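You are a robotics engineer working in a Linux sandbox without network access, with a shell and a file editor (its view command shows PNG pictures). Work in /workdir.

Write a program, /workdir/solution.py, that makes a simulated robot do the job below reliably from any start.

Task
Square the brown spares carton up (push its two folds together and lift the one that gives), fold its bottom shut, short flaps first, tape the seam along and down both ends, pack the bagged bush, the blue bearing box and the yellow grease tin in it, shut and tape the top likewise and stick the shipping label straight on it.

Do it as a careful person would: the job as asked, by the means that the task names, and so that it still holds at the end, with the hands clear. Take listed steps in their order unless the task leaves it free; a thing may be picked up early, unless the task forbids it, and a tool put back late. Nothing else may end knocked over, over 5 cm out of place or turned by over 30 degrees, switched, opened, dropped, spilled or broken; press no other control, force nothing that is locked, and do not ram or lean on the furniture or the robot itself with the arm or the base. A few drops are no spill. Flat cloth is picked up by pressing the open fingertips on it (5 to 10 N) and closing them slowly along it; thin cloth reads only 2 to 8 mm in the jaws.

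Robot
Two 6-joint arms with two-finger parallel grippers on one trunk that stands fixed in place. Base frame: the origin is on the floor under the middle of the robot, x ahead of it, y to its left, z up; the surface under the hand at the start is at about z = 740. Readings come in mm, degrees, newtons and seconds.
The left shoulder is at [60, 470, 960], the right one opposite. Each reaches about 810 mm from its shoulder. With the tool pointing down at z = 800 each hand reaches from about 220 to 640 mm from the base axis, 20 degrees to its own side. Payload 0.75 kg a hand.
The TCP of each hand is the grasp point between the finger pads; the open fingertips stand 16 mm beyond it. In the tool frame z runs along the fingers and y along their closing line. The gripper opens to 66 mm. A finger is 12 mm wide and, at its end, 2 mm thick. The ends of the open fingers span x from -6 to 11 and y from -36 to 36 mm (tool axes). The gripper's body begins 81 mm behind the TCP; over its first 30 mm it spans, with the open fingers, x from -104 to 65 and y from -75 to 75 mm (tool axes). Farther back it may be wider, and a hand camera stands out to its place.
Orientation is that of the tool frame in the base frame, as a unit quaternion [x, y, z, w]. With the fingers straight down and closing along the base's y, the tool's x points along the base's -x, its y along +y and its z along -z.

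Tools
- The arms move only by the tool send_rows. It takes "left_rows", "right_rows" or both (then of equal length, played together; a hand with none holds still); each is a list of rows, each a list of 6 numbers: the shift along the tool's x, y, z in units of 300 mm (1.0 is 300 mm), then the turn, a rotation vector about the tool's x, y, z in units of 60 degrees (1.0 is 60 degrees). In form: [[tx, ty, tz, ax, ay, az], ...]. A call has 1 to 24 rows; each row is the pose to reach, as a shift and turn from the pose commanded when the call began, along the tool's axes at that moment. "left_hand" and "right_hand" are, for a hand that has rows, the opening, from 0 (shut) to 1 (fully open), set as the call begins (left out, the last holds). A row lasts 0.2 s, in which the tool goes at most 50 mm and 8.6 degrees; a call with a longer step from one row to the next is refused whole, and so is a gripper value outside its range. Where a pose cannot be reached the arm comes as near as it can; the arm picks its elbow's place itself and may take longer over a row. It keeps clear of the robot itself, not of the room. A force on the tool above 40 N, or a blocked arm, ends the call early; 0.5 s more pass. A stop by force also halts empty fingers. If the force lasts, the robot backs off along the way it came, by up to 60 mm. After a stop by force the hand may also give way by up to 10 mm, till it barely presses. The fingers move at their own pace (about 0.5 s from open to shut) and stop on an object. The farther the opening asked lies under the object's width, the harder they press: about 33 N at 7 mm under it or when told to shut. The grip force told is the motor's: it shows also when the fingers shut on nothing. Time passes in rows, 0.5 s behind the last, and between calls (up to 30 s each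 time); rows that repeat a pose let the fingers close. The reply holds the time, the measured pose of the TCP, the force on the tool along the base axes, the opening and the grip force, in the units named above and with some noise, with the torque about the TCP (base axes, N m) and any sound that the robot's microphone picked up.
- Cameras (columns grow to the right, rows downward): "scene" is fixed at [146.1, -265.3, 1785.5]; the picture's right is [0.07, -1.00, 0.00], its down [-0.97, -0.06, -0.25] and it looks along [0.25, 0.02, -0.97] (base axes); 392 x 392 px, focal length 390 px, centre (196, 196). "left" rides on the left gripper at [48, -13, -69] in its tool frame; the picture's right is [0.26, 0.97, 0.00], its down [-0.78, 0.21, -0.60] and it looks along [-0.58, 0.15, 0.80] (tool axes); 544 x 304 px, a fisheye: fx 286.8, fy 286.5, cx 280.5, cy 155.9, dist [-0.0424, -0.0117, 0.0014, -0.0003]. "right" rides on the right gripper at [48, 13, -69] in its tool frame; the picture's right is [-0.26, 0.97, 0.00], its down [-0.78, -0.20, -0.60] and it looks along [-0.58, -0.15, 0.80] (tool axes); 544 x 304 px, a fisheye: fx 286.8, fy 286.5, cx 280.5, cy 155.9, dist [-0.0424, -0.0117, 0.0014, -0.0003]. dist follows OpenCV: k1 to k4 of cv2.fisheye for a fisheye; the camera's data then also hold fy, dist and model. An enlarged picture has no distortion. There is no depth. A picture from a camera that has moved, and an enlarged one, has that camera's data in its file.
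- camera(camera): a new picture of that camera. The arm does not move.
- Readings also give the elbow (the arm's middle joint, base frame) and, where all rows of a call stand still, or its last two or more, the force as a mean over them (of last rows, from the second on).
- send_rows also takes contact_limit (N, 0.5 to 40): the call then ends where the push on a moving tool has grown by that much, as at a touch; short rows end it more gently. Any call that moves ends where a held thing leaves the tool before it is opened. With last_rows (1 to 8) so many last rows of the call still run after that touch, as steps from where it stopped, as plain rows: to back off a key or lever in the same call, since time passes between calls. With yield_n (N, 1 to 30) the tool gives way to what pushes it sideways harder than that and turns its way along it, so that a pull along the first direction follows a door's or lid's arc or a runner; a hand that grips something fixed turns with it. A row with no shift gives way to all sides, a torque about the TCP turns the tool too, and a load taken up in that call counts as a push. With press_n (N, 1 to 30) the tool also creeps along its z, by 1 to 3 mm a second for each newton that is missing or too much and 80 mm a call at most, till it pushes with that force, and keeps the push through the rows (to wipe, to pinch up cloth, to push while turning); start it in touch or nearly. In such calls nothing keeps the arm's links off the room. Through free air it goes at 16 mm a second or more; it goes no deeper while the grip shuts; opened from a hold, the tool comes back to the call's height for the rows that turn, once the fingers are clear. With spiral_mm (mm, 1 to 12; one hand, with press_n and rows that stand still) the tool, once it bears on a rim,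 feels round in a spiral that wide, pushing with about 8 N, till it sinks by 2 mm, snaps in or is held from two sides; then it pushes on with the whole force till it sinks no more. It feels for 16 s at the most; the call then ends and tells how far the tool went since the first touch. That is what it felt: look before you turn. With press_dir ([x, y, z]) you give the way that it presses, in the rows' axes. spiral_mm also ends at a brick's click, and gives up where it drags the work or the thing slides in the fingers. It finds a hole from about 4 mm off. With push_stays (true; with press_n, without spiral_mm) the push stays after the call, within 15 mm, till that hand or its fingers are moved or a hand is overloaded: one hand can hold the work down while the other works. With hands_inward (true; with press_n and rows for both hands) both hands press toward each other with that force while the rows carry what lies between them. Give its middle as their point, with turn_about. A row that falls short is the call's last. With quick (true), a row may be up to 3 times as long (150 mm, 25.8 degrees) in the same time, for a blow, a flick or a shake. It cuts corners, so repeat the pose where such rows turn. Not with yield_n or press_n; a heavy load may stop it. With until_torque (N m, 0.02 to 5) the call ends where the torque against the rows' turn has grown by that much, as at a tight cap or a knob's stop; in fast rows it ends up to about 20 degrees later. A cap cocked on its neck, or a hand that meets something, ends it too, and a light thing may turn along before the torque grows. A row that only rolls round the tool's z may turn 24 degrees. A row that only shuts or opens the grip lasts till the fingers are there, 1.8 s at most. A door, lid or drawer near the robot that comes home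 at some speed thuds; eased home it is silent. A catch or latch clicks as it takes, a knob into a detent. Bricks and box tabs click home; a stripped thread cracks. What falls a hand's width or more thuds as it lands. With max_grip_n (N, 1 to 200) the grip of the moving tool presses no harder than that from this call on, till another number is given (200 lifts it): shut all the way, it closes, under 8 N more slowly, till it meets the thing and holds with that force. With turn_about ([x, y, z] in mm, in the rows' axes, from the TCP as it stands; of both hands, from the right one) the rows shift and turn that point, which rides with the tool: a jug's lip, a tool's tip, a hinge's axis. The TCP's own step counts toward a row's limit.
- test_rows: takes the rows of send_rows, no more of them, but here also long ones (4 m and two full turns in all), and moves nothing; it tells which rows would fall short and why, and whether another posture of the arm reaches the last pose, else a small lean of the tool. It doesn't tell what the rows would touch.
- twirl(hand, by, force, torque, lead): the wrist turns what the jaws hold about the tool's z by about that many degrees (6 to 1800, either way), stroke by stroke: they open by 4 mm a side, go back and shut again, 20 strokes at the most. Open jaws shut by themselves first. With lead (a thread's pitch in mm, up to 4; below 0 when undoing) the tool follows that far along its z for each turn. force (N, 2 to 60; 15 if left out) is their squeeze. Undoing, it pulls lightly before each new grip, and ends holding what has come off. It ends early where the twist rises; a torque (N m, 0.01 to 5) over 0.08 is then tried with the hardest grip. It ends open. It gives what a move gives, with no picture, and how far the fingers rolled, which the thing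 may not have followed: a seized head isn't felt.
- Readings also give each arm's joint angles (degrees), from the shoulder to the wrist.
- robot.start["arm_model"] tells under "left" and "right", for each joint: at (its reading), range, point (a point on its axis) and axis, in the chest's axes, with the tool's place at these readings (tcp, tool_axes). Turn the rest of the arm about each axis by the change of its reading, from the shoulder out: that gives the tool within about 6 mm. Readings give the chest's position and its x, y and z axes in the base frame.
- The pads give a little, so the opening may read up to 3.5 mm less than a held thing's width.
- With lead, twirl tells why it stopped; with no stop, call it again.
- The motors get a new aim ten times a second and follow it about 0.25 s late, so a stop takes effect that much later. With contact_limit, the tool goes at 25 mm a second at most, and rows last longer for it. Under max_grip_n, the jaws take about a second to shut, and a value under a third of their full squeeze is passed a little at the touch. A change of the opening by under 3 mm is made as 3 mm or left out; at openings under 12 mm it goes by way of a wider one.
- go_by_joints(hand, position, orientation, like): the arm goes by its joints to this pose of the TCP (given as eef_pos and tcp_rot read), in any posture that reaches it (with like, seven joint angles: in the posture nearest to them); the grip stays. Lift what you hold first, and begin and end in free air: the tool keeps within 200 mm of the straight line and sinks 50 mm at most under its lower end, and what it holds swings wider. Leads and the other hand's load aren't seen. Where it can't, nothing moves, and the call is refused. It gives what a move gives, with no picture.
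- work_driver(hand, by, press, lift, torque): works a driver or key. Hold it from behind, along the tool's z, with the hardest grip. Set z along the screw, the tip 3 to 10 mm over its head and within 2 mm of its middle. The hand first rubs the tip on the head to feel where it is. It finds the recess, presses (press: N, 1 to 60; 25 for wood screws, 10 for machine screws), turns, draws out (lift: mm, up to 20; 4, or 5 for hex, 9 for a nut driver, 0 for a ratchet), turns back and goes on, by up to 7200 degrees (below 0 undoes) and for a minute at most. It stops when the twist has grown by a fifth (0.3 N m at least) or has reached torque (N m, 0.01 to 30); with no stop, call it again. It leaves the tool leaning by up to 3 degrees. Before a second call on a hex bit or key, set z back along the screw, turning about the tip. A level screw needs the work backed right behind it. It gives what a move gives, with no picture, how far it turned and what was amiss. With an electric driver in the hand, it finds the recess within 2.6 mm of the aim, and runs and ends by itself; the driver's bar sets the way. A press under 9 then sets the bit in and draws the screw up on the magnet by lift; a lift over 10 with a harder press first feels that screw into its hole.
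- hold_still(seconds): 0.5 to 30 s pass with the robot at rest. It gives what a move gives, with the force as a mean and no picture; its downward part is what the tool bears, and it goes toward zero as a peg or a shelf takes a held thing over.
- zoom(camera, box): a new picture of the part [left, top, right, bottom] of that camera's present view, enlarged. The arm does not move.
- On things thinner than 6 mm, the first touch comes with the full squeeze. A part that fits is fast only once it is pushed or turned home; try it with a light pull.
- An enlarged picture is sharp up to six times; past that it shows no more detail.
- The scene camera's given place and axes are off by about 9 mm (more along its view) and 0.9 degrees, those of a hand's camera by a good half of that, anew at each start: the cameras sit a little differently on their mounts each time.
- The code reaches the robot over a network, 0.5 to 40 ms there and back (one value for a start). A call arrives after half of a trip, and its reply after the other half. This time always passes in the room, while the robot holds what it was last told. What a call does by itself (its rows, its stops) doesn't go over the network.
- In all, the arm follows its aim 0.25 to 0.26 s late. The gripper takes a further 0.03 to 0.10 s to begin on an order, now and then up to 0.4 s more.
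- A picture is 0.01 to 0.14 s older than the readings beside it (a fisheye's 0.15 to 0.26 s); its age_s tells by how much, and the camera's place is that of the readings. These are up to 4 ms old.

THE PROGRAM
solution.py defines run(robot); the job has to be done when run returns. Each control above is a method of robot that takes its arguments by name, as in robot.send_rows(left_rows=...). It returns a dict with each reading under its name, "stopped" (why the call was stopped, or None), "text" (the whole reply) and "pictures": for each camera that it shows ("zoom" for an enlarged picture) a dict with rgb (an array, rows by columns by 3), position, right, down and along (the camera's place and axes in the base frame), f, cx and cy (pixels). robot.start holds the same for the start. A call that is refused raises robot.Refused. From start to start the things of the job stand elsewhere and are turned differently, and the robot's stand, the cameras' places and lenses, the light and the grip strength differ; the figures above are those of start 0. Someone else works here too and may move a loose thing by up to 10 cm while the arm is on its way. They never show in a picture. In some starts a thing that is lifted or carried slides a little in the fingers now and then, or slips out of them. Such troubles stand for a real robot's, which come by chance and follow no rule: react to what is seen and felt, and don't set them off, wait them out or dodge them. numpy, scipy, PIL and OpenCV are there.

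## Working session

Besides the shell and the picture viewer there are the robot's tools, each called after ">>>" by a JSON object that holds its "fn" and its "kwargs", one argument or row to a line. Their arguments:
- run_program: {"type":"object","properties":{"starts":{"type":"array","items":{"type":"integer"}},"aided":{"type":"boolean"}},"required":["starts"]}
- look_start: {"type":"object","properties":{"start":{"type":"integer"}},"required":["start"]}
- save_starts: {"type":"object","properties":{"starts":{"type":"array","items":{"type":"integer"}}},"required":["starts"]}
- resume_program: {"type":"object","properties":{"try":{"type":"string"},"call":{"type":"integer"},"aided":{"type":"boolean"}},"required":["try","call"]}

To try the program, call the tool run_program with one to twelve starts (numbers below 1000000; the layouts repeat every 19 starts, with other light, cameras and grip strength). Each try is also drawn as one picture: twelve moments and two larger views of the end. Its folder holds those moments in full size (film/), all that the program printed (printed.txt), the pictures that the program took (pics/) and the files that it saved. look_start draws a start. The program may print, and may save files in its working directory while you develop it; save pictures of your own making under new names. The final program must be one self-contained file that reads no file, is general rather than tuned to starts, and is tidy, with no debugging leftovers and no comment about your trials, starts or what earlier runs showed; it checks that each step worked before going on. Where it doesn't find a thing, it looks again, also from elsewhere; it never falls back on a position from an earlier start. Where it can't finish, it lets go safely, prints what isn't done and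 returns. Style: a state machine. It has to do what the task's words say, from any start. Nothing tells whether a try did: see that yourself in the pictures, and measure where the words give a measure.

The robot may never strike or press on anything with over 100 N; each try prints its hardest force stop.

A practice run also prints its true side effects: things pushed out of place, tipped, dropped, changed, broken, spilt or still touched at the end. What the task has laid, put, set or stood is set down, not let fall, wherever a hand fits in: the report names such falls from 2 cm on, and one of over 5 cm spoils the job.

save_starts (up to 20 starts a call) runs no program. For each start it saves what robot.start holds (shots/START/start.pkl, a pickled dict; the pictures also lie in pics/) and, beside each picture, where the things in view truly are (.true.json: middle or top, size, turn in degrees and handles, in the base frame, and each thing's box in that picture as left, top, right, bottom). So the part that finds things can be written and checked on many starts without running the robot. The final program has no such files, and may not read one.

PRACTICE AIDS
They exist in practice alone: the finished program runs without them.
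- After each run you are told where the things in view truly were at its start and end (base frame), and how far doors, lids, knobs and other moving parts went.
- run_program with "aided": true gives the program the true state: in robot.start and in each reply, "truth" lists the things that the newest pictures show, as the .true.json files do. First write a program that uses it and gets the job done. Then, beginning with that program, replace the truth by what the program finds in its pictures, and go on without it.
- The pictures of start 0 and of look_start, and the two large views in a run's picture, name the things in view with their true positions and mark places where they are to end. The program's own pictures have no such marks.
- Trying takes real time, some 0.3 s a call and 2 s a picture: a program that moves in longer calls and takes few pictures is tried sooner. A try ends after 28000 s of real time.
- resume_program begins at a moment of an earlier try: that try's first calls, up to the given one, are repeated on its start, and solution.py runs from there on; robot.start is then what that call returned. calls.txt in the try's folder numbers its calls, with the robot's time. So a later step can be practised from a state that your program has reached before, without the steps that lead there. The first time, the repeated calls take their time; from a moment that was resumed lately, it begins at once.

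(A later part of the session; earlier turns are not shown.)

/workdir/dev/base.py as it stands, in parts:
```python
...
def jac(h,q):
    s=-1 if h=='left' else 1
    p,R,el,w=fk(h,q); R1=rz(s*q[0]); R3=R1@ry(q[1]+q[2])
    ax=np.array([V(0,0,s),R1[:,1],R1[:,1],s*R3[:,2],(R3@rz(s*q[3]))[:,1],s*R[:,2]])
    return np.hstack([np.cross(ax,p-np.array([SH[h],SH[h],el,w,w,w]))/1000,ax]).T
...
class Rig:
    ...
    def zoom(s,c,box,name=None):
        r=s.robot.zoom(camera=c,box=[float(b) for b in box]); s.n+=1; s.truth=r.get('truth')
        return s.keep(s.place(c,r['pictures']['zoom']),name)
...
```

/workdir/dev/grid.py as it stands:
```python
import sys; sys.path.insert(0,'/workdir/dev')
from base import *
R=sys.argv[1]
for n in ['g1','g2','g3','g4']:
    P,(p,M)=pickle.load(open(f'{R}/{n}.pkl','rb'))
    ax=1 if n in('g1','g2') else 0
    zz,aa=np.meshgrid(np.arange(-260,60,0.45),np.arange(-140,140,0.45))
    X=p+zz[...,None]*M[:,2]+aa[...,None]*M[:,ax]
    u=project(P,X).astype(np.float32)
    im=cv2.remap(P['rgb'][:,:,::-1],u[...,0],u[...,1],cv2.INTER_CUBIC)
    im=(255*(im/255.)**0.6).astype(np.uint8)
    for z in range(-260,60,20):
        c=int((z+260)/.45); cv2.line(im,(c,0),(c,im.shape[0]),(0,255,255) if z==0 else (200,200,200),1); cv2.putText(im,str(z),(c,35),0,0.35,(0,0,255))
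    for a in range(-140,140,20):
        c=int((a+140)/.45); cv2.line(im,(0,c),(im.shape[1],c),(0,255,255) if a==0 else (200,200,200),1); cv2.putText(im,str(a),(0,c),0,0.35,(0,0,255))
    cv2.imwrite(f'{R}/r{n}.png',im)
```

View /workdir/tmp/a.png

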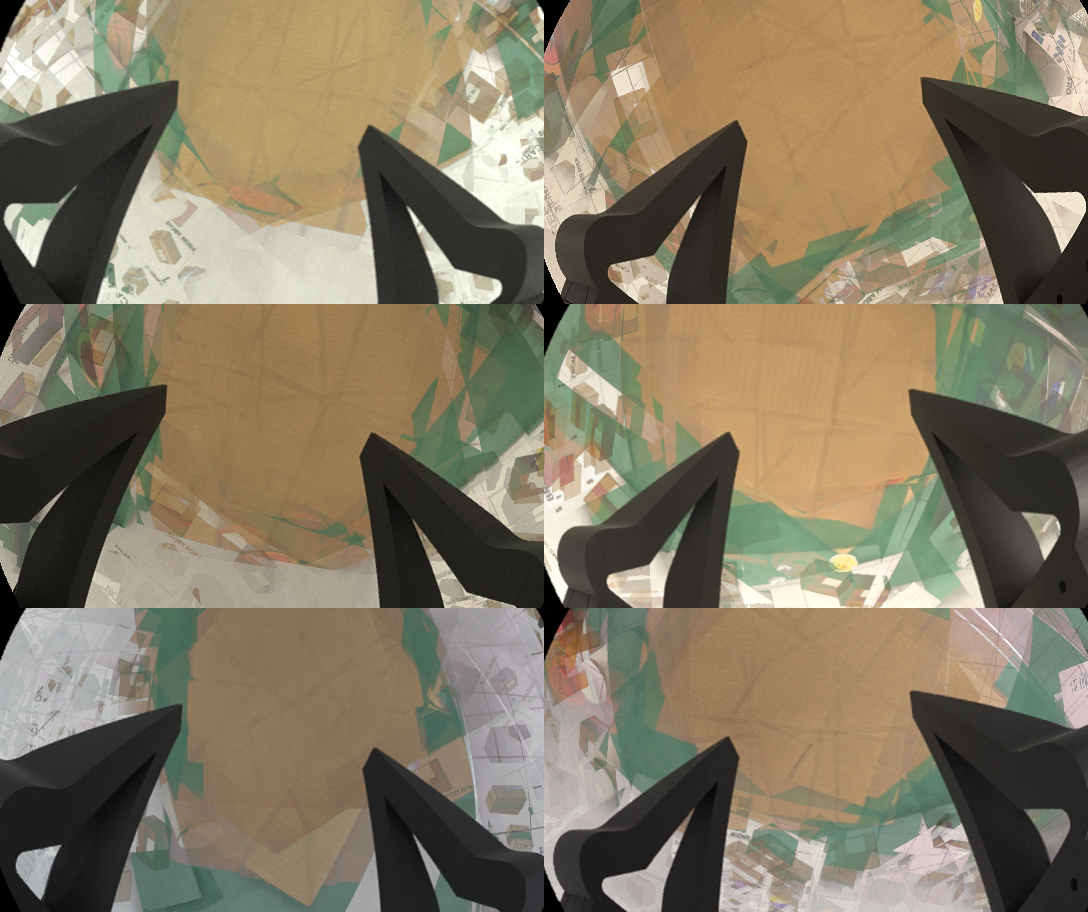

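```bash
cd /workdir; mkdir -p dev/old; mv dev/e?.py dev/t?.py dev/grid.py dev/known.py dev/old/; cp dev/base.py dev/vis.py dev/old/
cat > dev/p1_geo.py <<'E'
import cv2
import numpy as np
from numpy.linalg import inv, norm
from scipy import ndimage
from scipy.optimize import least_squares
from scipy.spatial.transform import Rotation

# ---------------------------------------------------------------- geometry (mm, degrees, 4x4 poses)

HANDS = ('left', 'right')
TABLE = 740.0


def V(*a):
    return np.array(a, float)


X, Y, Z = np.eye(3)


def unit(v):
    return np.asarray(v, float) / norm(v)


def sin(a):
    return np.sin(np.radians(a))


def cos(a):
    return np.cos(np.radians(a))


def wrap(a, period=360):
    return (a + period / 2) % period - period / 2


def bearing(v):
    return np.degrees(np.arctan2(v[1], v[0]))


def shift(x=0.0, y=0.0, z=0.0):
    T = np.eye(4)
    T[:3, 3] = x, y, z
    return T


def turn(x=0.0, y=0.0, z=0.0):
    T = np.eye(4)
    T[:3, :3] = cv2.Rodrigues(np.radians(V(x, y, z)))[0]
    return T


def small(v):
    return shift(*v[:3]) @ turn(*v[3:6])


def rotvec(R):
    return np.degrees(Rotation.from_matrix(R[:3, :3]).as_rotvec())


def local(A, B):
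    """Shift and turn from pose A to pose B along A's axes."""
    D = inv(A) @ B
    return np.r_[D[:3, 3], rotvec(D)]


def apply(T, points):
    return np.asarray(points, float) @ T[:3, :3].T + T[:3, 3]


def facing(point, z, y):
    """Pose at the point with this z axis and its y axis as near to y as can be."""
    T = shift(*point)
    z = unit(z)
    x = unit(np.cross(y, z))
    T[:3, :3] = np.column_stack([x, np.cross(z, x), z])
    return T


DOWN = turn(y=180)
TIP = shift(z=-16)  # from the fingertips to the TCP

E
cat > dev/p2_arm.py <<'E'

# ---------------------------------------------------------------- arms

SHOULDER = {'left': V(60, 470, 960), 'right': V(60, -470, 960)}
SIGN = {'left': -1, 'right': 1}
UPPER, ELBOW_OFFSET, FORE, WRIST = 305.9, 11.23, 300.0, 199.7
LIMITS = V([-175, 175], [-104, 70], [2, 178], [-175, 175], [-105, 126], [-175, 175])
FRICTION = V(0.08, 0.74, 0.42, 0.16, 0.2, 0.16)  # degrees by which a joint trails its command
STIFFNESS = V(84, 280, 230, 60, 96, 12)  # N m per radian


class Trouble(Exception):
    """A step did not work out."""


def links(hand, q):
    """Poses of the shoulder, the elbow, the forearm's end, the wrist and the TCP."""
    s = SIGN[hand]
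    shoulder = shift(*SHOULDER[hand]) @ turn(z=s * q[0])
    elbow = shoulder @ turn(y=q[1] + ELBOW_OFFSET) @ shift(z=UPPER) @ turn(y=q[2] - ELBOW_OFFSET)
    fore = elbow @ shift(z=FORE) @ turn(z=s * q[3])
    wrist = fore @ turn(y=q[4])
    return shoulder, elbow, fore, wrist, wrist @ turn(z=s * q[5]) @ shift(z=WRIST)


def forward(hand, q):
    return links(hand, q)[-1]


def inverse(hand, T):
    """Both elbow-up joint solutions for a TCP pose; none where it is out of reach."""
    s = SIGN[hand]
    w = T[:3, 3] - T[:3, 2] * WRIST - SHOULDER[hand]
    d = norm(w)
    if not 30 < d < UPPER + FORE - 0.5:
        return []
    azimuth, polar = bearing(w), bearing([w[2], norm(w[:2])])
    q2 = polar - np.degrees(np.arccos((UPPER ** 2 + d * d - FORE ** 2) / (2 * UPPER * d))) - ELBOW_OFFSET
    pitch = polar + np.degrees(np.arccos((FORE ** 2 + d * d - UPPER ** 2) / (2 * FORE * d)))
    M = (turn(z=azimuth) @ turn(y=pitch)).T @ T
    q4, q5, q6 = bearing(M[:2, 2]), np.degrees(np.arccos(np.clip(M[2, 2], -1, 1))), bearing([-M[2, 0], M[2, 1]])
    return [V(s * azimuth, q2, pitch - q2, wrap(s * q4 + flip), bend, wrap(s * q6 + flip))
            for flip, bend in ((0, q5), (180, -q5))]


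def margin(q):
    return np.minimum(q - LIMITS[:, 0], LIMITS[:, 1] - q).min()


def jacobian(hand, q):
    """TCP motion (m, rad; base axes) for each joint's motion (rad)."""
    shoulder, elbow, fore, wrist, tool = links(hand, q)
    s = SIGN[hand]
    axes = np.array([s * Z, shoulder[:3, 1], elbow[:3, 1], s * fore[:3, 2], fore[:3, 1], s * tool[:3, 2]])
    pivots = np.array([T[:3, 3] for T in (shoulder, shoulder, elbow, fore, fore, fore)])
    return np.hstack([np.cross(axes, tool[:3, 3] - pivots) / 1000, axes]).T


def sag(q):
    """Degrees by which the joints sink under the arm's own weight."""
    upper, fore, tool = sin(q[1] + ELBOW_OFFSET), sin(q[1] + q[2]), forward('right', np.r_[0, q[1:]])[0, 2]
    return V(0, 1.1 * upper + 0.42 * fore + 0.4 * tool, 0.38 * fore + 0.35 * tool, 0, 0, 0)


class Arm:
    """One arm: its calibration, where it is, where it should be and what it was told."""

    def __init__(self, hand):
        self.hand = hand
        self.offset = np.zeros(6)  # true minus read joint angles
        self.mount = np.zeros(6)  # true against given place of the camera
        self.read = self.goal = self.sent = None
        self.way = np.zeros(6)  # side of the friction on which each joint lies
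        self.trim = np.zeros(6)
        self.push = np.zeros(6)  # force and torque that the tool should exert

    @property
    def pose(self):
        return forward(self.hand, self.read + self.offset)

    @property
    def aim(self):
        return forward(self.hand, self.goal + self.offset)

    def solve(self, T, near=None, room=1.5):
        found = [q - self.offset for q in inverse(self.hand, T)]
        if near is not None:
            found.sort(key=lambda q: np.abs(q - near).sum())
        return found[0] if found and margin(found[0]) > room else None

    def command(self, q, push):
        """The joint command that brings the soft arm to q while it exerts this push."""
        self.way = np.clip(self.way + 2 * (q - self.goal), -1, 1)
        self.goal, self.push = q, push
        bend = np.degrees(jacobian(self.hand, q).T @ push / STIFFNESS)
        sent = q - sag(q) + self.way * FRICTION + self.trim + bend
        return np.clip(sent, LIMITS[:, 0] + 0.3, LIMITS[:, 1] - 0.3)

    def rest(self):
        """After a stop the robot takes the measured pose as its command."""
        self.goal, self.sent = self.read.copy(), self.read.copy()
        self.way, self.trim, self.push = np.zeros((3, 6))


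class Rig:
    """The robot, moved and read in calibrated poses."""

    def __init__(self, robot):
        self.robot = robot
        self.reading = {}
        self.arm = {hand: Arm(hand) for hand in HANDS}
        self.scene_mount = np.zeros(6)
        self.scene_given = dict(robot.start['pictures']['scene'], rgb=None)
        self.note(robot.start)
        for arm in self.arm.values():
            arm.rest()

    def note(self, reply):
        self.reading.update({k: v for k, v in reply.items() if k.startswith(HANDS)})
        for hand, arm in self.arm.items():
            arm.read = np.delete(V(*self.reading[hand + '_joint angles']), 2)
        return reply

    def pose(self, hand):
        return self.arm[hand].pose

    def aim(self, hand):
        return self.arm[hand].aim

    def force(self, hand):
        return V(*self.reading[hand + '_force'])

    def width(self, hand):
        return self.reading[hand + '_grip_width']

    def move(self, ways, step=40, swing=7, **options):
        """Go straight through each hand's poses; returns why the robot stopped, or None."""
        ways = {hand: list(np.reshape(way, (-1, 4, 4))) for hand, way in ways.items()}
        count = max(map(len, ways.values()))
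        ways = {hand: [self.aim(hand)] + way + way[-1:] * (count - len(way)) for hand, way in ways.items()}
        paths = {hand: [self.arm[hand].goal] for hand in ways}
        for i in range(count):
            legs = {hand: local(way[i], way[i + 1]) for hand, way in ways.items()}
            rows = int(max(max(norm(leg[:3]) / step, norm(leg[3:]) / swing) for leg in legs.values())) + 1
            for hand, leg in legs.items():
                for j in range(1, rows + 1):
                    T = ways[hand][i] @ small(leg * j / rows)
                    q = self.arm[hand].solve(T, paths[hand][-1])
                    if q is None:
                        raise Trouble(f'the {hand} hand cannot reach {T[:3, 3].round()}')
                    paths[hand].append(q)
        return self.play({hand: path[1:] for hand, path in paths.items()}, **options)

    def play(self, paths, push=None, grip=None, **options):
        """Play joint paths; the pushes change evenly on the way, the grips at its start."""
        count = len(next(iter(paths.values())))
        joints = {}
        for hand, path in paths.items():
            arm = self.arm[hand]
            end = np.r_[push[hand], 0, 0, 0][:6] if hand in (push or {}) else arm.push
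            pushes = np.linspace(arm.push, end, count + 1)[1:]
            joints[hand] = [arm.sent] + [arm.command(q, w) for q, w in zip(path, pushes)]
        rows = []
        for i in range(count):
            legs = [local(forward(hand, q[i]), forward(hand, q[i + 1])) for hand, q in joints.items()]
            parts = int(max(max(norm(leg[:3]) / 47, norm(leg[3:]) / 8.2) for leg in legs)) + 1
            rows += [{hand: q[i] + (q[i + 1] - q[i]) * (j + 1) / parts for hand, q in joints.items()}
                     for j in range(parts)]
        options.update({hand + '_hand': float(np.clip(mm / 66, 0, 1)) for hand, mm in (grip or {}).items()})
        for first in range(0, len(rows), 24):
            part = rows[first:first + 24]
            for hand in paths:
                start = forward(hand, self.arm[hand].sent)
                options[hand + '_rows'] = [(local(start, forward(hand, row[hand])) / np.repeat([300, 60], 3)).tolist()
                                           for row in part]
                self.arm[hand].sent = part[-1][hand]
            stopped = self.note(self.robot.send_rows(**options))['stopped']
            if stopped:
                for hand in paths:
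                    self.arm[hand].rest()
                return stopped
        return None

    def stay(self, hands, rows=3, **options):
        return self.play({hand: [self.arm[hand].goal] * rows for hand in hands}, **options)

    def grip(self, openings, rows=4, **options):
        return self.stay(openings, rows, grip=openings, **options)

    def jump(self, hand, T, near=None):
        """Go by the joints through free air."""
        arm = self.arm[hand]
        q = arm.solve(T, near)
        if q is None:
            raise Trouble(f'the {hand} hand cannot reach {T[:3, 3].round()}')
        arm.trim = np.zeros(6)
        sent = arm.command(q, np.zeros(6))
        told = forward(hand, sent)
        try:
            reply = self.robot.go_by_joints(hand=hand, position=told[:3, 3].tolist(),
                                            orientation=Rotation.from_matrix(told[:3, :3]).as_quat().tolist(),
                                            like=np.insert(sent, 2, 0).tolist())
        except self.robot.Refused as refusal:
            arm.goal = arm.read.copy()
            raise Trouble(f'the {hand} arm has no free way: {refusal}')
        arm.sent = sent
        if self.note(reply)['stopped']:
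            arm.rest()
            raise Trouble(f'the {hand} arm was stopped: {reply["stopped"]}')

    def picture(self, camera, data):
        view = View(data)
        if camera == 'scene':
            seat = View(self.scene_given).pose
            view.pose = seat @ small(self.scene_mount) @ inv(seat) @ view.pose
        else:
            arm = self.arm[camera]
            view.on_tool = inv(forward(camera, arm.read)) @ view.pose
            view.joints = arm.read
            view.pose = arm.pose @ remount(view.on_tool, arm.mount)
        return view

    def see(self, camera):
        return self.picture(camera, self.robot.camera(camera=camera)['pictures'][camera])

    def look(self, point, size):
        """An enlarged scene picture of about this many mm round a point."""
        whole = self.picture('scene', self.scene_given)
        half = min(size / 2 * whole.f[0] / norm(point - whole.pose[:3, 3]), whole.centre.min() - 1)
        u = np.clip(whole.project(point), half, 2 * whole.centre - half)
        reply = self.robot.zoom(camera='scene', box=np.r_[u - half, u + half].tolist())
        return self.picture('scene', reply['pictures']['zoom'])

E
cat > dev/p3_see.py <<'E'

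# ---------------------------------------------------------------- pictures

LENS = {hand: facing(V(48, 13 * s, -69), V(-0.58, -0.15 * s, 0.8), V(0.78, 0.2 * s, 0.6) * -1) for hand, s in SIGN.items()}


def remount(on_tool, mount):
    return shift(*(on_tool[:3, 3] + mount[:3])) @ turn(*mount[3:]) @ shift(*-on_tool[:3, 3]) @ on_tool


def opened(mask, size=3):
    return cv2.morphologyEx(mask.astype(np.uint8), cv2.MORPH_OPEN, np.ones((size, size), np.uint8)) > 0


def grown(mask, size):
    return cv2.dilate(mask.astype(np.uint8), np.ones((size, size), np.uint8)) > 0


def crossings(score, where, most):
    """Some of the sub-pixel places at which the score changes its sign."""
    found = []
    for axis in (0, 1):
        after = np.roll(score, -1, axis)
        hit = where & (score * after < 0)
        hit[-1, :] = hit[:, -1] = False
        y, x = np.nonzero(hit)
        t = score[hit] / (score[hit] - after[hit])
        found.append(np.c_[x + t * axis, y + t * (1 - axis)] + 0.5)
    return np.random.default_rng(0).permutation(np.vstack(found))[:most]


class View:
    """A picture with its camera."""

    def __init__(self, data):
        self.rgb = data['rgb']
        self.pose = shift(*data['position'])
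        self.pose[:3, :3] = Rotation.from_matrix(np.column_stack([data[k] for k in ('right', 'down', 'along')])).as_matrix()
        self.f = V(data['f'], data.get('fy', data['f']))
        self.centre = V(data['cx'], data['cy'])
        self.dist = data.get('dist')

    def bend(self, angle):
        return 1 + sum(k * angle ** (2 * i + 2) for i, k in enumerate(self.dist))

    def project(self, points):
        p = apply(inv(self.pose), points)
        if self.dist is None:
            return self.centre + self.f * p[..., :2] / p[..., 2:]
        r = norm(p[..., :2], axis=-1, keepdims=True) + 1e-9
        angle = np.arctan2(r, p[..., 2:])
        return self.centre + self.f * p[..., :2] / r * angle * self.bend(angle)

    def rays(self, pixels):
        """Unit directions of pixels in the camera's own axes."""
        xy = (np.asarray(pixels, float) - self.centre) / self.f
        r = norm(xy, axis=-1, keepdims=True) + 1e-9
        angle = np.arctan(r)
        if self.dist is not None:
            for _ in range(9):
                angle = r / self.bend(np.minimum(angle, 1.4))
        return np.concatenate([xy / r * np.sin(angle), np.cos(angle)], -1)

    def on_level(self, pixels, z):
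        d = self.rays(pixels) @ self.pose[:3, :3].T
        return self.pose[:3, 3] + d * (z - self.pose[2, 3]) / d[..., 2:]

    def colours(self):
        """Smoothed picture, its log ratios of red and of blue to green, and its green."""
        image = cv2.GaussianBlur(self.rgb.astype(np.float32), (0, 0), 0.7) + 2
        return image, np.log(image[..., 0] / image[..., 1]), np.log(image[..., 2] / image[..., 1]), image[..., 1]

    def card_and_mat(self):
        _, red, blue, level = self.colours()
        card = (red > 0.08) & (red < 0.45) & (blue < -0.22) & (blue > -0.68) & (level > 50)
        mat = (red < -0.17) & (blue < -0.05) & (blue > -0.5) & (level > 35)
        return opened(card), opened(mat)

    def card_outline(self, most=400):
        """Rays to the places where card meets the green mat."""
        card, mat = self.card_and_mat()
        image = self.colours()[0]
        return self.rays(crossings(image[..., 0] - 0.97 * image[..., 1], grown(card, 7) & grown(mat, 7), most))


def outside(rays, quads):
    """Angle by which each ray from the origin misses the union of the quads; below 0 inside."""
    normals = np.cross(quads, np.roll(quads, -1, 1))
    normals /= norm(normals, axis=2, keepdims=True) + 1e-12
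    middle = quads.mean(1)
    middle /= norm(middle, axis=1, keepdims=True)
    normals *= -np.sign(np.einsum('qed,qd->qe', normals, middle))[..., None]
    by_edges = (rays @ normals.reshape(-1, 3).T).reshape(len(rays), -1, 4).max(2)
    spread = np.arccos(np.einsum('qed,qd->qe', quads / norm(quads, axis=2, keepdims=True), middle).min(1).clip(-1, 1))
    return np.maximum(by_edges, np.arccos((rays @ middle.T).clip(-1, 1)) - spread).min(1)


def robust_fit(misses, spread, scales=(15, 4, 1, 0.5)):
    """Parameters of about this spread that make most of the misses (px) vanish, with their covariance."""
    x = np.zeros(len(spread))
    for scale in scales:
        fit = least_squares(lambda v: np.r_[misses(v * spread), v * scale * 0.6], x, loss='cauchy', f_scale=scale,
                            ftol=1e-4, max_nfev=30)
        x = fit.x
    cover = inv(fit.jac.T @ fit.jac + 0.1 * np.eye(len(x))) * 0.5 * np.outer(spread, spread)
    return x * spread, cover, np.mean(np.abs(fit.fun[:-len(x)]) < 1.2)


# ---------------------------------------------------------------- the carton's shape

LENGTH, WIDTH, CARD, FLAP = 240.0, 170.0, 3.7, 86.0
HALF_HEIGHT = (46.8, 50.8)  # of the short and of the long walls


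def panels(angle=90.0, top=(0, 0, 0, 0), bottom=(0, 0, 0, 0)):
    """Both faces of all walls and flaps: x runs along the seam, z to the top; sides left, back, right, front."""
    across = WIDTH * V(-cos(angle), sin(angle), 0)
    corners = [X * LENGTH / 2 * i + across / 2 * j for i, j in ((1, -1), (1, 1), (-1, 1), (-1, -1))]
    quads = []
    for side in range(4):
        a, b = corners[side], corners[(side + 1) % 4]
        along = unit(b - a)
        out, up = V(along[1], -along[0], 0), Z * HALF_HEIGHT[side % 2]
        for face in (0, CARD):
            quads.append(np.array([a - up, b - up, b + up, a + up]) + out * face)
            for end, fold in ((1, top[side]), (-1, bottom[side])):
                hinge = end * up + out * CARD / 2 + (out * cos(fold) + end * Z * sin(fold)) * (face - CARD / 2)
                p, q, reach = a + 3 * along + hinge, b - 3 * along + hinge, FLAP * (end * Z * cos(fold) - out * sin(fold))
                quads.append([p, q, q + reach, p + reach])
    return np.array(quads)


def lying(x, y, yaw, angle):
    """Pose of the carton that lies on its front wall, whose middle is at x, y; yaw is the way to its top."""
    return shift(x, y, TABLE + CARD) @ turn(z=yaw) @ facing((0, 0, 0), X, Z) @ shift(*V(-cos(angle), sin(angle), 0) * WIDTH / 2)

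E
cat > dev/t1.py <<'E'
import pickle,json
for f in ('p1_geo','p2_arm','p3_see'): exec(open(f'/workdir/dev/{f}.py').read())
np.set_printoptions(precision=1, suppress=True, linewidth=200)
# finger shape from the start pictures + calibration runs
def finger_rays(v,rgb):
    im=cv2.GaussianBlur(rgb.astype(np.float32),(0,0),0.6).max(2)
    dark=np.median(im[v.seed]); 
    return im,dark
D=[]
for s in (7,13,10):
    data,T=pickle.load(open(f'runs/005_start{s}/data.pkl','rb'))
    for h in HANDS:
        DD=[d for d in data if d[0]==h]
        v=View(DD[0][1]); q=np.delete(V(*DD[0][2][h+'_joint angles']),2)
        on=inv(forward(h,q))@v.pose
        print(h,on[:3,3],on[:3,:3].T.ravel()*100,DD[0][2][h+'_grip_width'], local(LENS[h],on))
        ons=np.array([local(on,inv(forward(h,np.delete(V(*d[2][h+'_joint angles']),2)))@View(d[1]).pose) for d in DD]); print('  sd',ons.std(0)*10)
E
python3 dev/t1.py
```

```text
left [ 48.6 -13.1 -69.7] [ 25.6  96.7   0.1 -77.5  20.6 -59.7 -57.8  15.2  80.2] 65.9 [ 0.1 -0.1 -0.9  0.1  0.2 -0.4]
  sd [8.3 8.3 3.6 0.7 0.6 0.5]
right [ 46.8  12.8 -69.4] [-25.9  96.6  -0.2 -77.4 -20.9 -59.8 -57.8 -15.4  80.1] 65.9 [ 0.1  1.3  0.4  0.1 -0.2  0.6]
  sd [6.1 3.5 2.9 0.8 0.8 0.5]
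left [ 47.7 -13.9 -69.9] [ 25.7  96.7  -0.1 -77.6  20.6 -59.7 -57.6  15.4  80.3] 66.1 [-1.   0.6 -0.6  0.2  0.3 -0.4]
  sd [10.2  8.9  4.5  0.6  0.5  0.5]
right [ 47.   13.1 -69.4] [-25.7  96.7  -0.1 -77.4 -20.6 -59.9 -57.9 -15.3  80.1] 66.1 [ 0.3  1.   0.2  0.  -0.2  0.4]
  sd [3.9 4.3 4.9 0.7 0.6 0.4]
left [ 47.5 -12.7 -68.2] [ 25.7  96.6  -0.1 -77.4  20.5 -59.9 -57.8  15.5  80.1] 65.9 [ 0.2 -0.   1.   0.1  0.3 -0.4]
  sd [4.5 4.6 3.4 0.5 0.4 0.4]
right [ 48.1  12.9 -69.8] [-25.8  96.6  -0.1 -77.4 -20.7 -59.8 -57.8 -15.4  80.1] 65.9 [-0.1  0.4 -0.6  0.1 -0.2  0.5]
  sd [3.9 3.2 2.2 0.4 0.5 0.5]
```

```bash
cd /workdir; cat > dev/t1.py <<'E'
import pickle,json
for f in ('p1_geo','p2_arm','p3_see'): exec(open(f'/workdir/dev/{f}.py').read())
np.set_printoptions(precision=2, suppress=True, linewidth=200)
for s in (7,13):
    data,T=pickle.load(open(f'runs/005_start{s}/data.pkl','rb'))
    for h in HANDS:
        DD=[d for d in data if d[0]==h]
        def eef(r):
            T=shift(*r[h+'_eef_pos']); T[:3,:3]=Rotation.from_quat(r[h+'_tcp_rot']).as_matrix(); return T
        ons=np.array([local(LENS[h],inv(eef(d[2]))@View(d[1]).pose) for d in DD]); print(h,ons.mean(0),'  sd',ons.std(0))
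        print((inv(eef(DD[0][2]))@View(DD[0][1]).pose).round(4).tolist())
        e=np.array([local(forward(h,np.delete(V(*d[2][h+'_joint angles']),2)),eef(d[2])) for d in DD]); print(e.mean(0),e.std(0))
        r=DD[0][2]; print(r[h+'_eef_pos'],r[h+'_tcp_rot'],r[h+'_joint angles'],DD[0][1]['position'],DD[0][1]['right'])
E
python3 dev/t1.py
```

```text
left [ 0.54  0.66 -0.41  0.2   0.18 -0.31]   sd [0.74 0.77 0.42 0.1  0.06 0.06]
[[0.2542, -0.7764, -0.5767, 48.9616], [0.9672, 0.205, 0.1502, -13.0239], [0.0016, -0.596, 0.803, -69.4558], [0.0, 0.0, 0.0, 1.0]]
[-0.07 -0.11  0.01  0.   -0.04 -0.04] [0.27 0.31 0.33 0.07 0.05 0.06]
[368.4, -59.8, 940.1] [0.863, 0.462, 0.015, 0.205] [60.1, 38.9, 0.0, 57.5, -1.2, 60.0, -63.3] [371.2   9.5 990.9] [ 0.91 -0.27  0.31]
right [-0.07  0.65 -0.22  0.22 -0.21  0.43]   sd [0.46 0.34 0.24 0.08 0.07 0.04]
[[-0.2565, -0.7753, -0.5771, 46.9899], [0.9666, -0.2064, -0.1522, 12.7087], [-0.0011, -0.5969, 0.8023, -69.6064], [0.0, 0.0, 0.0, 1.0]]
[-0.11  0.04  0.12  0.01 -0.04  0.05] [0.27 0.26 0.16 0.06 0.05 0.07]
[348.5, -334.9, 908.3] [0.002, 0.933, 0.355, 0.055] [0.6, -2.0, 0.0, 135.2, 54.8, 54.0, -36.0] [ 294.1 -369.5  963.6] [0.22 0.71 0.67]
left [ 0.48  0.16 -0.53  0.16  0.2  -0.34]   sd [0.96 0.84 0.46 0.06 0.07 0.04]
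[[0.2561, -0.7758, -0.5767, 47.7557], [0.9666, 0.2051, 0.1534, -13.9138], [-0.0007, -0.5967, 0.8024, -69.5796], [0.0, 0.0, 0.0, 1.0]]
[-0.02 -0.05  0.07  0.01 -0.02 -0.03] [0.24 0.39 0.27 0.06 0.06 0.05]
[317.1, -59.7, 941.8] [0.863, 0.461, 0.017, 0.206] [65.2, 33.1, 0.0, 67.4, -3.9, 55.9, -57.1] [318.3   9.1 992.6] [ 0.91 -0.27  0.32]
right [-0.06  0.53 -0.24  0.18 -0.18  0.36]   sd [0.45 0.49 0.41 0.06 0.06 0.05]
[[-0.2563, -0.7748, -0.578, 47.4136], [0.9666, -0.2062, -0.1521, 13.1209], [-0.0013, -0.5977, 0.8017, -69.5348], [0.0, 0.0, 0.0, 1.0]]
[-0.09  0.03 -0.04 -0.01 -0.04  0.06] [0.28 0.23 0.2  0.06 0.06 0.06]
[310.2, -276.6, 957.4] [-0.226, 0.967, 0.117, 0.013] [29.9, -8.0, 0.0, 120.3, 14.0, 63.1, -2.3] [ 263.8 -301.9 1024.2] [-0.2   0.95  0.23]
```

```bash
cd /workdir; cat > dev/t2.py <<'E'
import pickle,json
for f in ('p1_geo','p2_arm','p3_see'): exec(open(f'/workdir/dev/{f}.py').read())
np.set_printoptions(precision=2, suppress=True, linewidth=200)
def eef(r,h):
    T=shift(*r[h+'_eef_pos']); T[:3,:3]=Rotation.from_quat(r[h+'_tcp_rot']).as_matrix(); return T
def fingers(p,w=66):
    q=np.array([[p[0],w/2+p[1],16],[-p[2],w/2+p[3],16],[-p[4],w/2+p[3],-24],[p[5],w/2+p[6],-24]])
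    return np.array([q,q*V(1,-1,1)])
def frim(v,on,rgb):
    level=cv2.GaussianBlur(rgb.astype(np.float32),(0,0),0.6).max(2)
    k=np.ones((5,5),np.uint8); lo,hi=cv2.erode(level,k),cv2.dilate(level,k)
    px=crossings(level-(lo+hi)/2,(lo<75)&(hi>lo+45),5000)
    r=v.rays(px)
    tips=apply(inv(on),[[0,33,8],[0,-33,8]]); tips/=norm(tips,axis=1,keepdims=True)
    m=(r@tips.T).max(1)>cos(11)
    return r[m],px[m]
D=[]
for s in range(19):
    st=pickle.load(open(f'shots/{s}/start.pkl','rb'))
    for h in HANDS:
        v=View(st['pictures'][h]); on=inv(eef(st,h))@v.pose
        r,px=frim(v,on,v.rgb); D.append((s,h,v,on,r,px))
        if s<3: print(h,on[:3,3])
p=V(5,2,5,0,17,17,17)
for it in range(6):
    M=[]
    for s,h,v,on,r,px in D:
        x,c,ok=robust_fit(lambda x:outside(r,apply(inv(remount(on,x)),fingers(p)))*v.f[0],V(3,3,3,.35,.35,.35),(10,3,1,.5)); M.append(np.r_[x,ok,len(r)])
    M=np.array(M)
    print(it,p,'mean',M[::2].mean(0),M[1::2].mean(0),'sd',M.std(0))
    # joint step: shape + common mean removal
    N=len(D)
    def res(z):
        pp=z[:7]; out=[]
        for i,(s,h,v,on,r,px) in enumerate(D):
            x=z[7+6*i:13+6*i]
            out+=[outside(r,apply(inv(remount(on,x)),fingers(pp)))*v.f[0]*0.3,x/V(3,3,3,.35,.35,.35)*0.3]
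        return np.concatenate(out)
    from scipy.sparse import lil_matrix
    n=sum(len(d[4])+6 for d in D); S=lil_matrix((n,7+6*N),dtype=int); a=0
    for i,d in enumerate(D):
        b=a+len(d[4])+6; S[a:b,:7]=1; S[a:b,7+6*i:13+6*i]=1; a=b
    z=least_squares(res,np.r_[p,M[:,:6].ravel()],jac_sparsity=S,loss='cauchy',f_scale=0.3,max_nfev=40,x_scale='jac').x; p=z[:7]
print(p); print(M)
ims=[]
for (s,h,v,on,r,px),m in list(zip(D,M))[:6]:
    im=cv2.resize(v.rgb[:,:,::-1],None,fx=2,fy=2); v.pose=remount(on,m[:6])
    for u in px: cv2.circle(im,(int(u[0]*2),int(u[1]*2)),1,(0,0,255))
    for q in fingers(p):
        for a in range(4):
            cv2.polylines(im,[(v.project(np.linspace(q[a],q[(a+1)%4],10))*2).astype(np.int32)],False,(0,255,255),1)
    ims.append(im[80:430,150:950])
cv2.imwrite('tmp/a.png',np.vstack([np.hstack(ims[i:i+2]) for i in (0,2,4)]))
E
time python3 dev/t2.py
```

```text
left [ 48.23 -14.02 -69.11]
right [ 48.55  12.94 -69.53]
left [ 48.14 -14.12 -69.32]
right [ 48.64  12.6  -69.45]
left [ 47.75 -11.61 -69.49]
right [ 47.2   12.7  -69.56]
0 [ 5.  2.  5.  0. 17. 17. 17.] mean [  0.12  -2.93   0.1   -1.19  -1.69  -0.86   0.5  424.63] [ -5.45  -5.34  -1.06  -3.26   0.44  -1.81   0.54 370.74] sd [10.63 13.85  8.59  6.29  5.07  4.48  0.11 71.92]
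1 [ 5.11 -0.08  4.42  0.16 16.21 16.38 17.18] mean [  1.16  -0.94  -1.25  -0.1   -1.91  -0.19   0.61 424.63] [ -4.59  -4.58  -2.03  -3.12   0.21  -1.33   0.68 370.74] sd [10.04 11.75  7.08  5.11  4.58  4.36  0.14 71.92]
2 [ 5.1  -0.05  4.34  0.15 15.22 16.15 17.14] mean [  1.31  -0.22  -1.91   0.23  -1.79   0.06   0.63 424.63] [ -4.26  -3.8   -2.33  -2.77   0.06  -1.08   0.7  370.74] sd [ 9.13 10.47  7.13  4.54  3.89  4.15  0.15 71.92]
3 [ 5.15 -0.02  4.48  0.15 14.36 15.86 17.26] mean [  1.6   -0.33  -2.05   0.25  -1.87  -0.     0.65 424.63] [ -3.51  -4.82  -2.75  -3.25  -0.26  -1.3    0.72 370.74] sd [ 8.7   8.94  6.59  3.97  3.46  3.86  0.16 71.92]
4 [ 5.2   0.01  4.63  0.15 13.48 15.58 17.31] mean [  1.61  -0.1   -2.36   0.38  -1.77   0.04   0.67 424.63] [ -3.33  -3.86  -3.11  -2.83  -0.28  -1.05   0.75 370.74] sd [ 7.94  7.75  6.57  3.5   2.95  3.47  0.16 71.92]
5 [ 5.23  0.03  4.81  0.14 12.76 15.25 17.36] mean [  1.51   0.28  -2.73   0.59  -1.62   0.11   0.69 424.63] [ -2.13  -3.91  -3.94  -2.72  -0.52  -1.48   0.77 370.74] sd [ 7.1   6.74  7.3   3.16  2.54  2.45  0.17 71.92]
[ 5.3   0.02  5.02  0.16 12.17 14.91 17.5 ]
[[ -2.47   2.06   6.94  -0.17  -1.67  -0.67   0.68 444.  ]
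 [  0.68  -4.4   -4.74  -3.68  -1.14  -2.28   0.84 318.  ]
 [ 21.41  -4.76 -17.38   0.39 -10.74   3.54   0.26 495.  ]
 [ -6.21  -3.79  -2.66  -2.56   1.06  -0.75   0.87 325.  ]
 [  2.91   7.17  -5.7    3.28  -2.22   1.77   0.74 427.  ]
 [ -9.86  -3.02  -1.64  -2.51   1.78  -1.75   0.96 240.  ]
 [  8.88  -1.79  -6.04  -1.08  -2.44  -0.87   0.66 474.  ]
 [ -3.47  -3.01  -1.02  -2.48  -0.16  -0.83   0.86 345.  ]
 [-17.38   1.   -11.9   -1.41   6.86  -1.13   0.39 570.  ]
 [ -5.2   -3.13  -1.94  -3.17   0.85  -1.3    0.77 379.  ]
 [  2.25 -10.67   7.16   0.81  -3.07  -0.09   0.95 283.  ]
 [ -6.44  -3.68   5.2   -1.17   0.35  -0.63   0.94 327.  ]
 [  1.54   8.36   1.14   2.01  -2.05   0.98   0.69 483.  ]
 [ -9.52  -1.55  -4.62  -2.19   0.58  -0.6    0.92 377.  ]
 [ -3.87   4.38   0.     0.99   0.75   0.35   0.78 323.  ]
 [ -4.27  -5.78  -3.79  -1.22   1.35  -1.11   0.62 457.  ]
 [ -1.51  -5.42 -12.69   2.14   0.52   0.11   0.58 339.  ]
 [  6.07   5.75  -4.41   1.59  -2.22   0.49   0.73 372.  ]
 [  4.53   0.55   1.91  -0.14  -2.59  -0.92   0.69 450.  ]
 [ -2.21  11.7  -19.34   0.59  -0.24   7.21   0.72 301.  ]
 [  1.78   3.52   5.22   0.75  -1.1    0.77   0.88 350.  ]
 [ -0.84  -4.69  -1.67  -3.06  -0.78  -1.28   0.84 377.  ]
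 [ -2.62  -0.67   3.16  -0.    -1.95  -0.4    0.73 442.  ]
 [ -7.9  -26.6   -0.02 -15.95   1.    -5.86   0.29 434.  ]
 [  2.66   0.19  -0.04   0.1   -2.51  -0.3    0.88 383.  ]
 [  2.6  -12.3   -0.37  -5.28  -2.96  -7.64   0.71 340.  ]
 [ -0.14  -1.5  -16.95   3.59   0.87  -1.86   0.4  537.  ]
 [  2.25   1.53  -0.65   0.3   -2.29   0.04   0.84 363.  ]
 [  5.47  -3.04  -2.32  -0.83  -2.44  -0.55   0.84 394.  ]
 [ -8.96  -6.7   -7.21  -2.87   1.37  -3.11   0.76 369.  ]
 [  1.73   4.97  -5.54   1.98  -0.8    1.59   0.74 371.  ]
 [  1.61   3.62   0.19   0.23  -2.61   0.7    0.88 382.  ]
 [  3.33   4.5   -2.2   -0.74  -1.62  -0.25   0.81 410.  ]
 [ 17.5  -13.77 -26.36  -3.42  -2.76  -6.65   0.54 535.  ]
 [ -0.66   1.98   6.83  -0.01  -2.42   0.03   0.56 475.  ]
 [  4.16   0.13   1.2   -3.52  -3.72  -1.9    0.68 387.  ]
 [  0.82  -5.42  -3.48  -0.42  -2.13   0.03   0.79 418.  ]
 [-10.45  -4.68  -1.    -1.38   0.65  -0.87   0.84 416.  ]]
real	1m3.392s
user	1m23.716s
sys	0m0.624s
```

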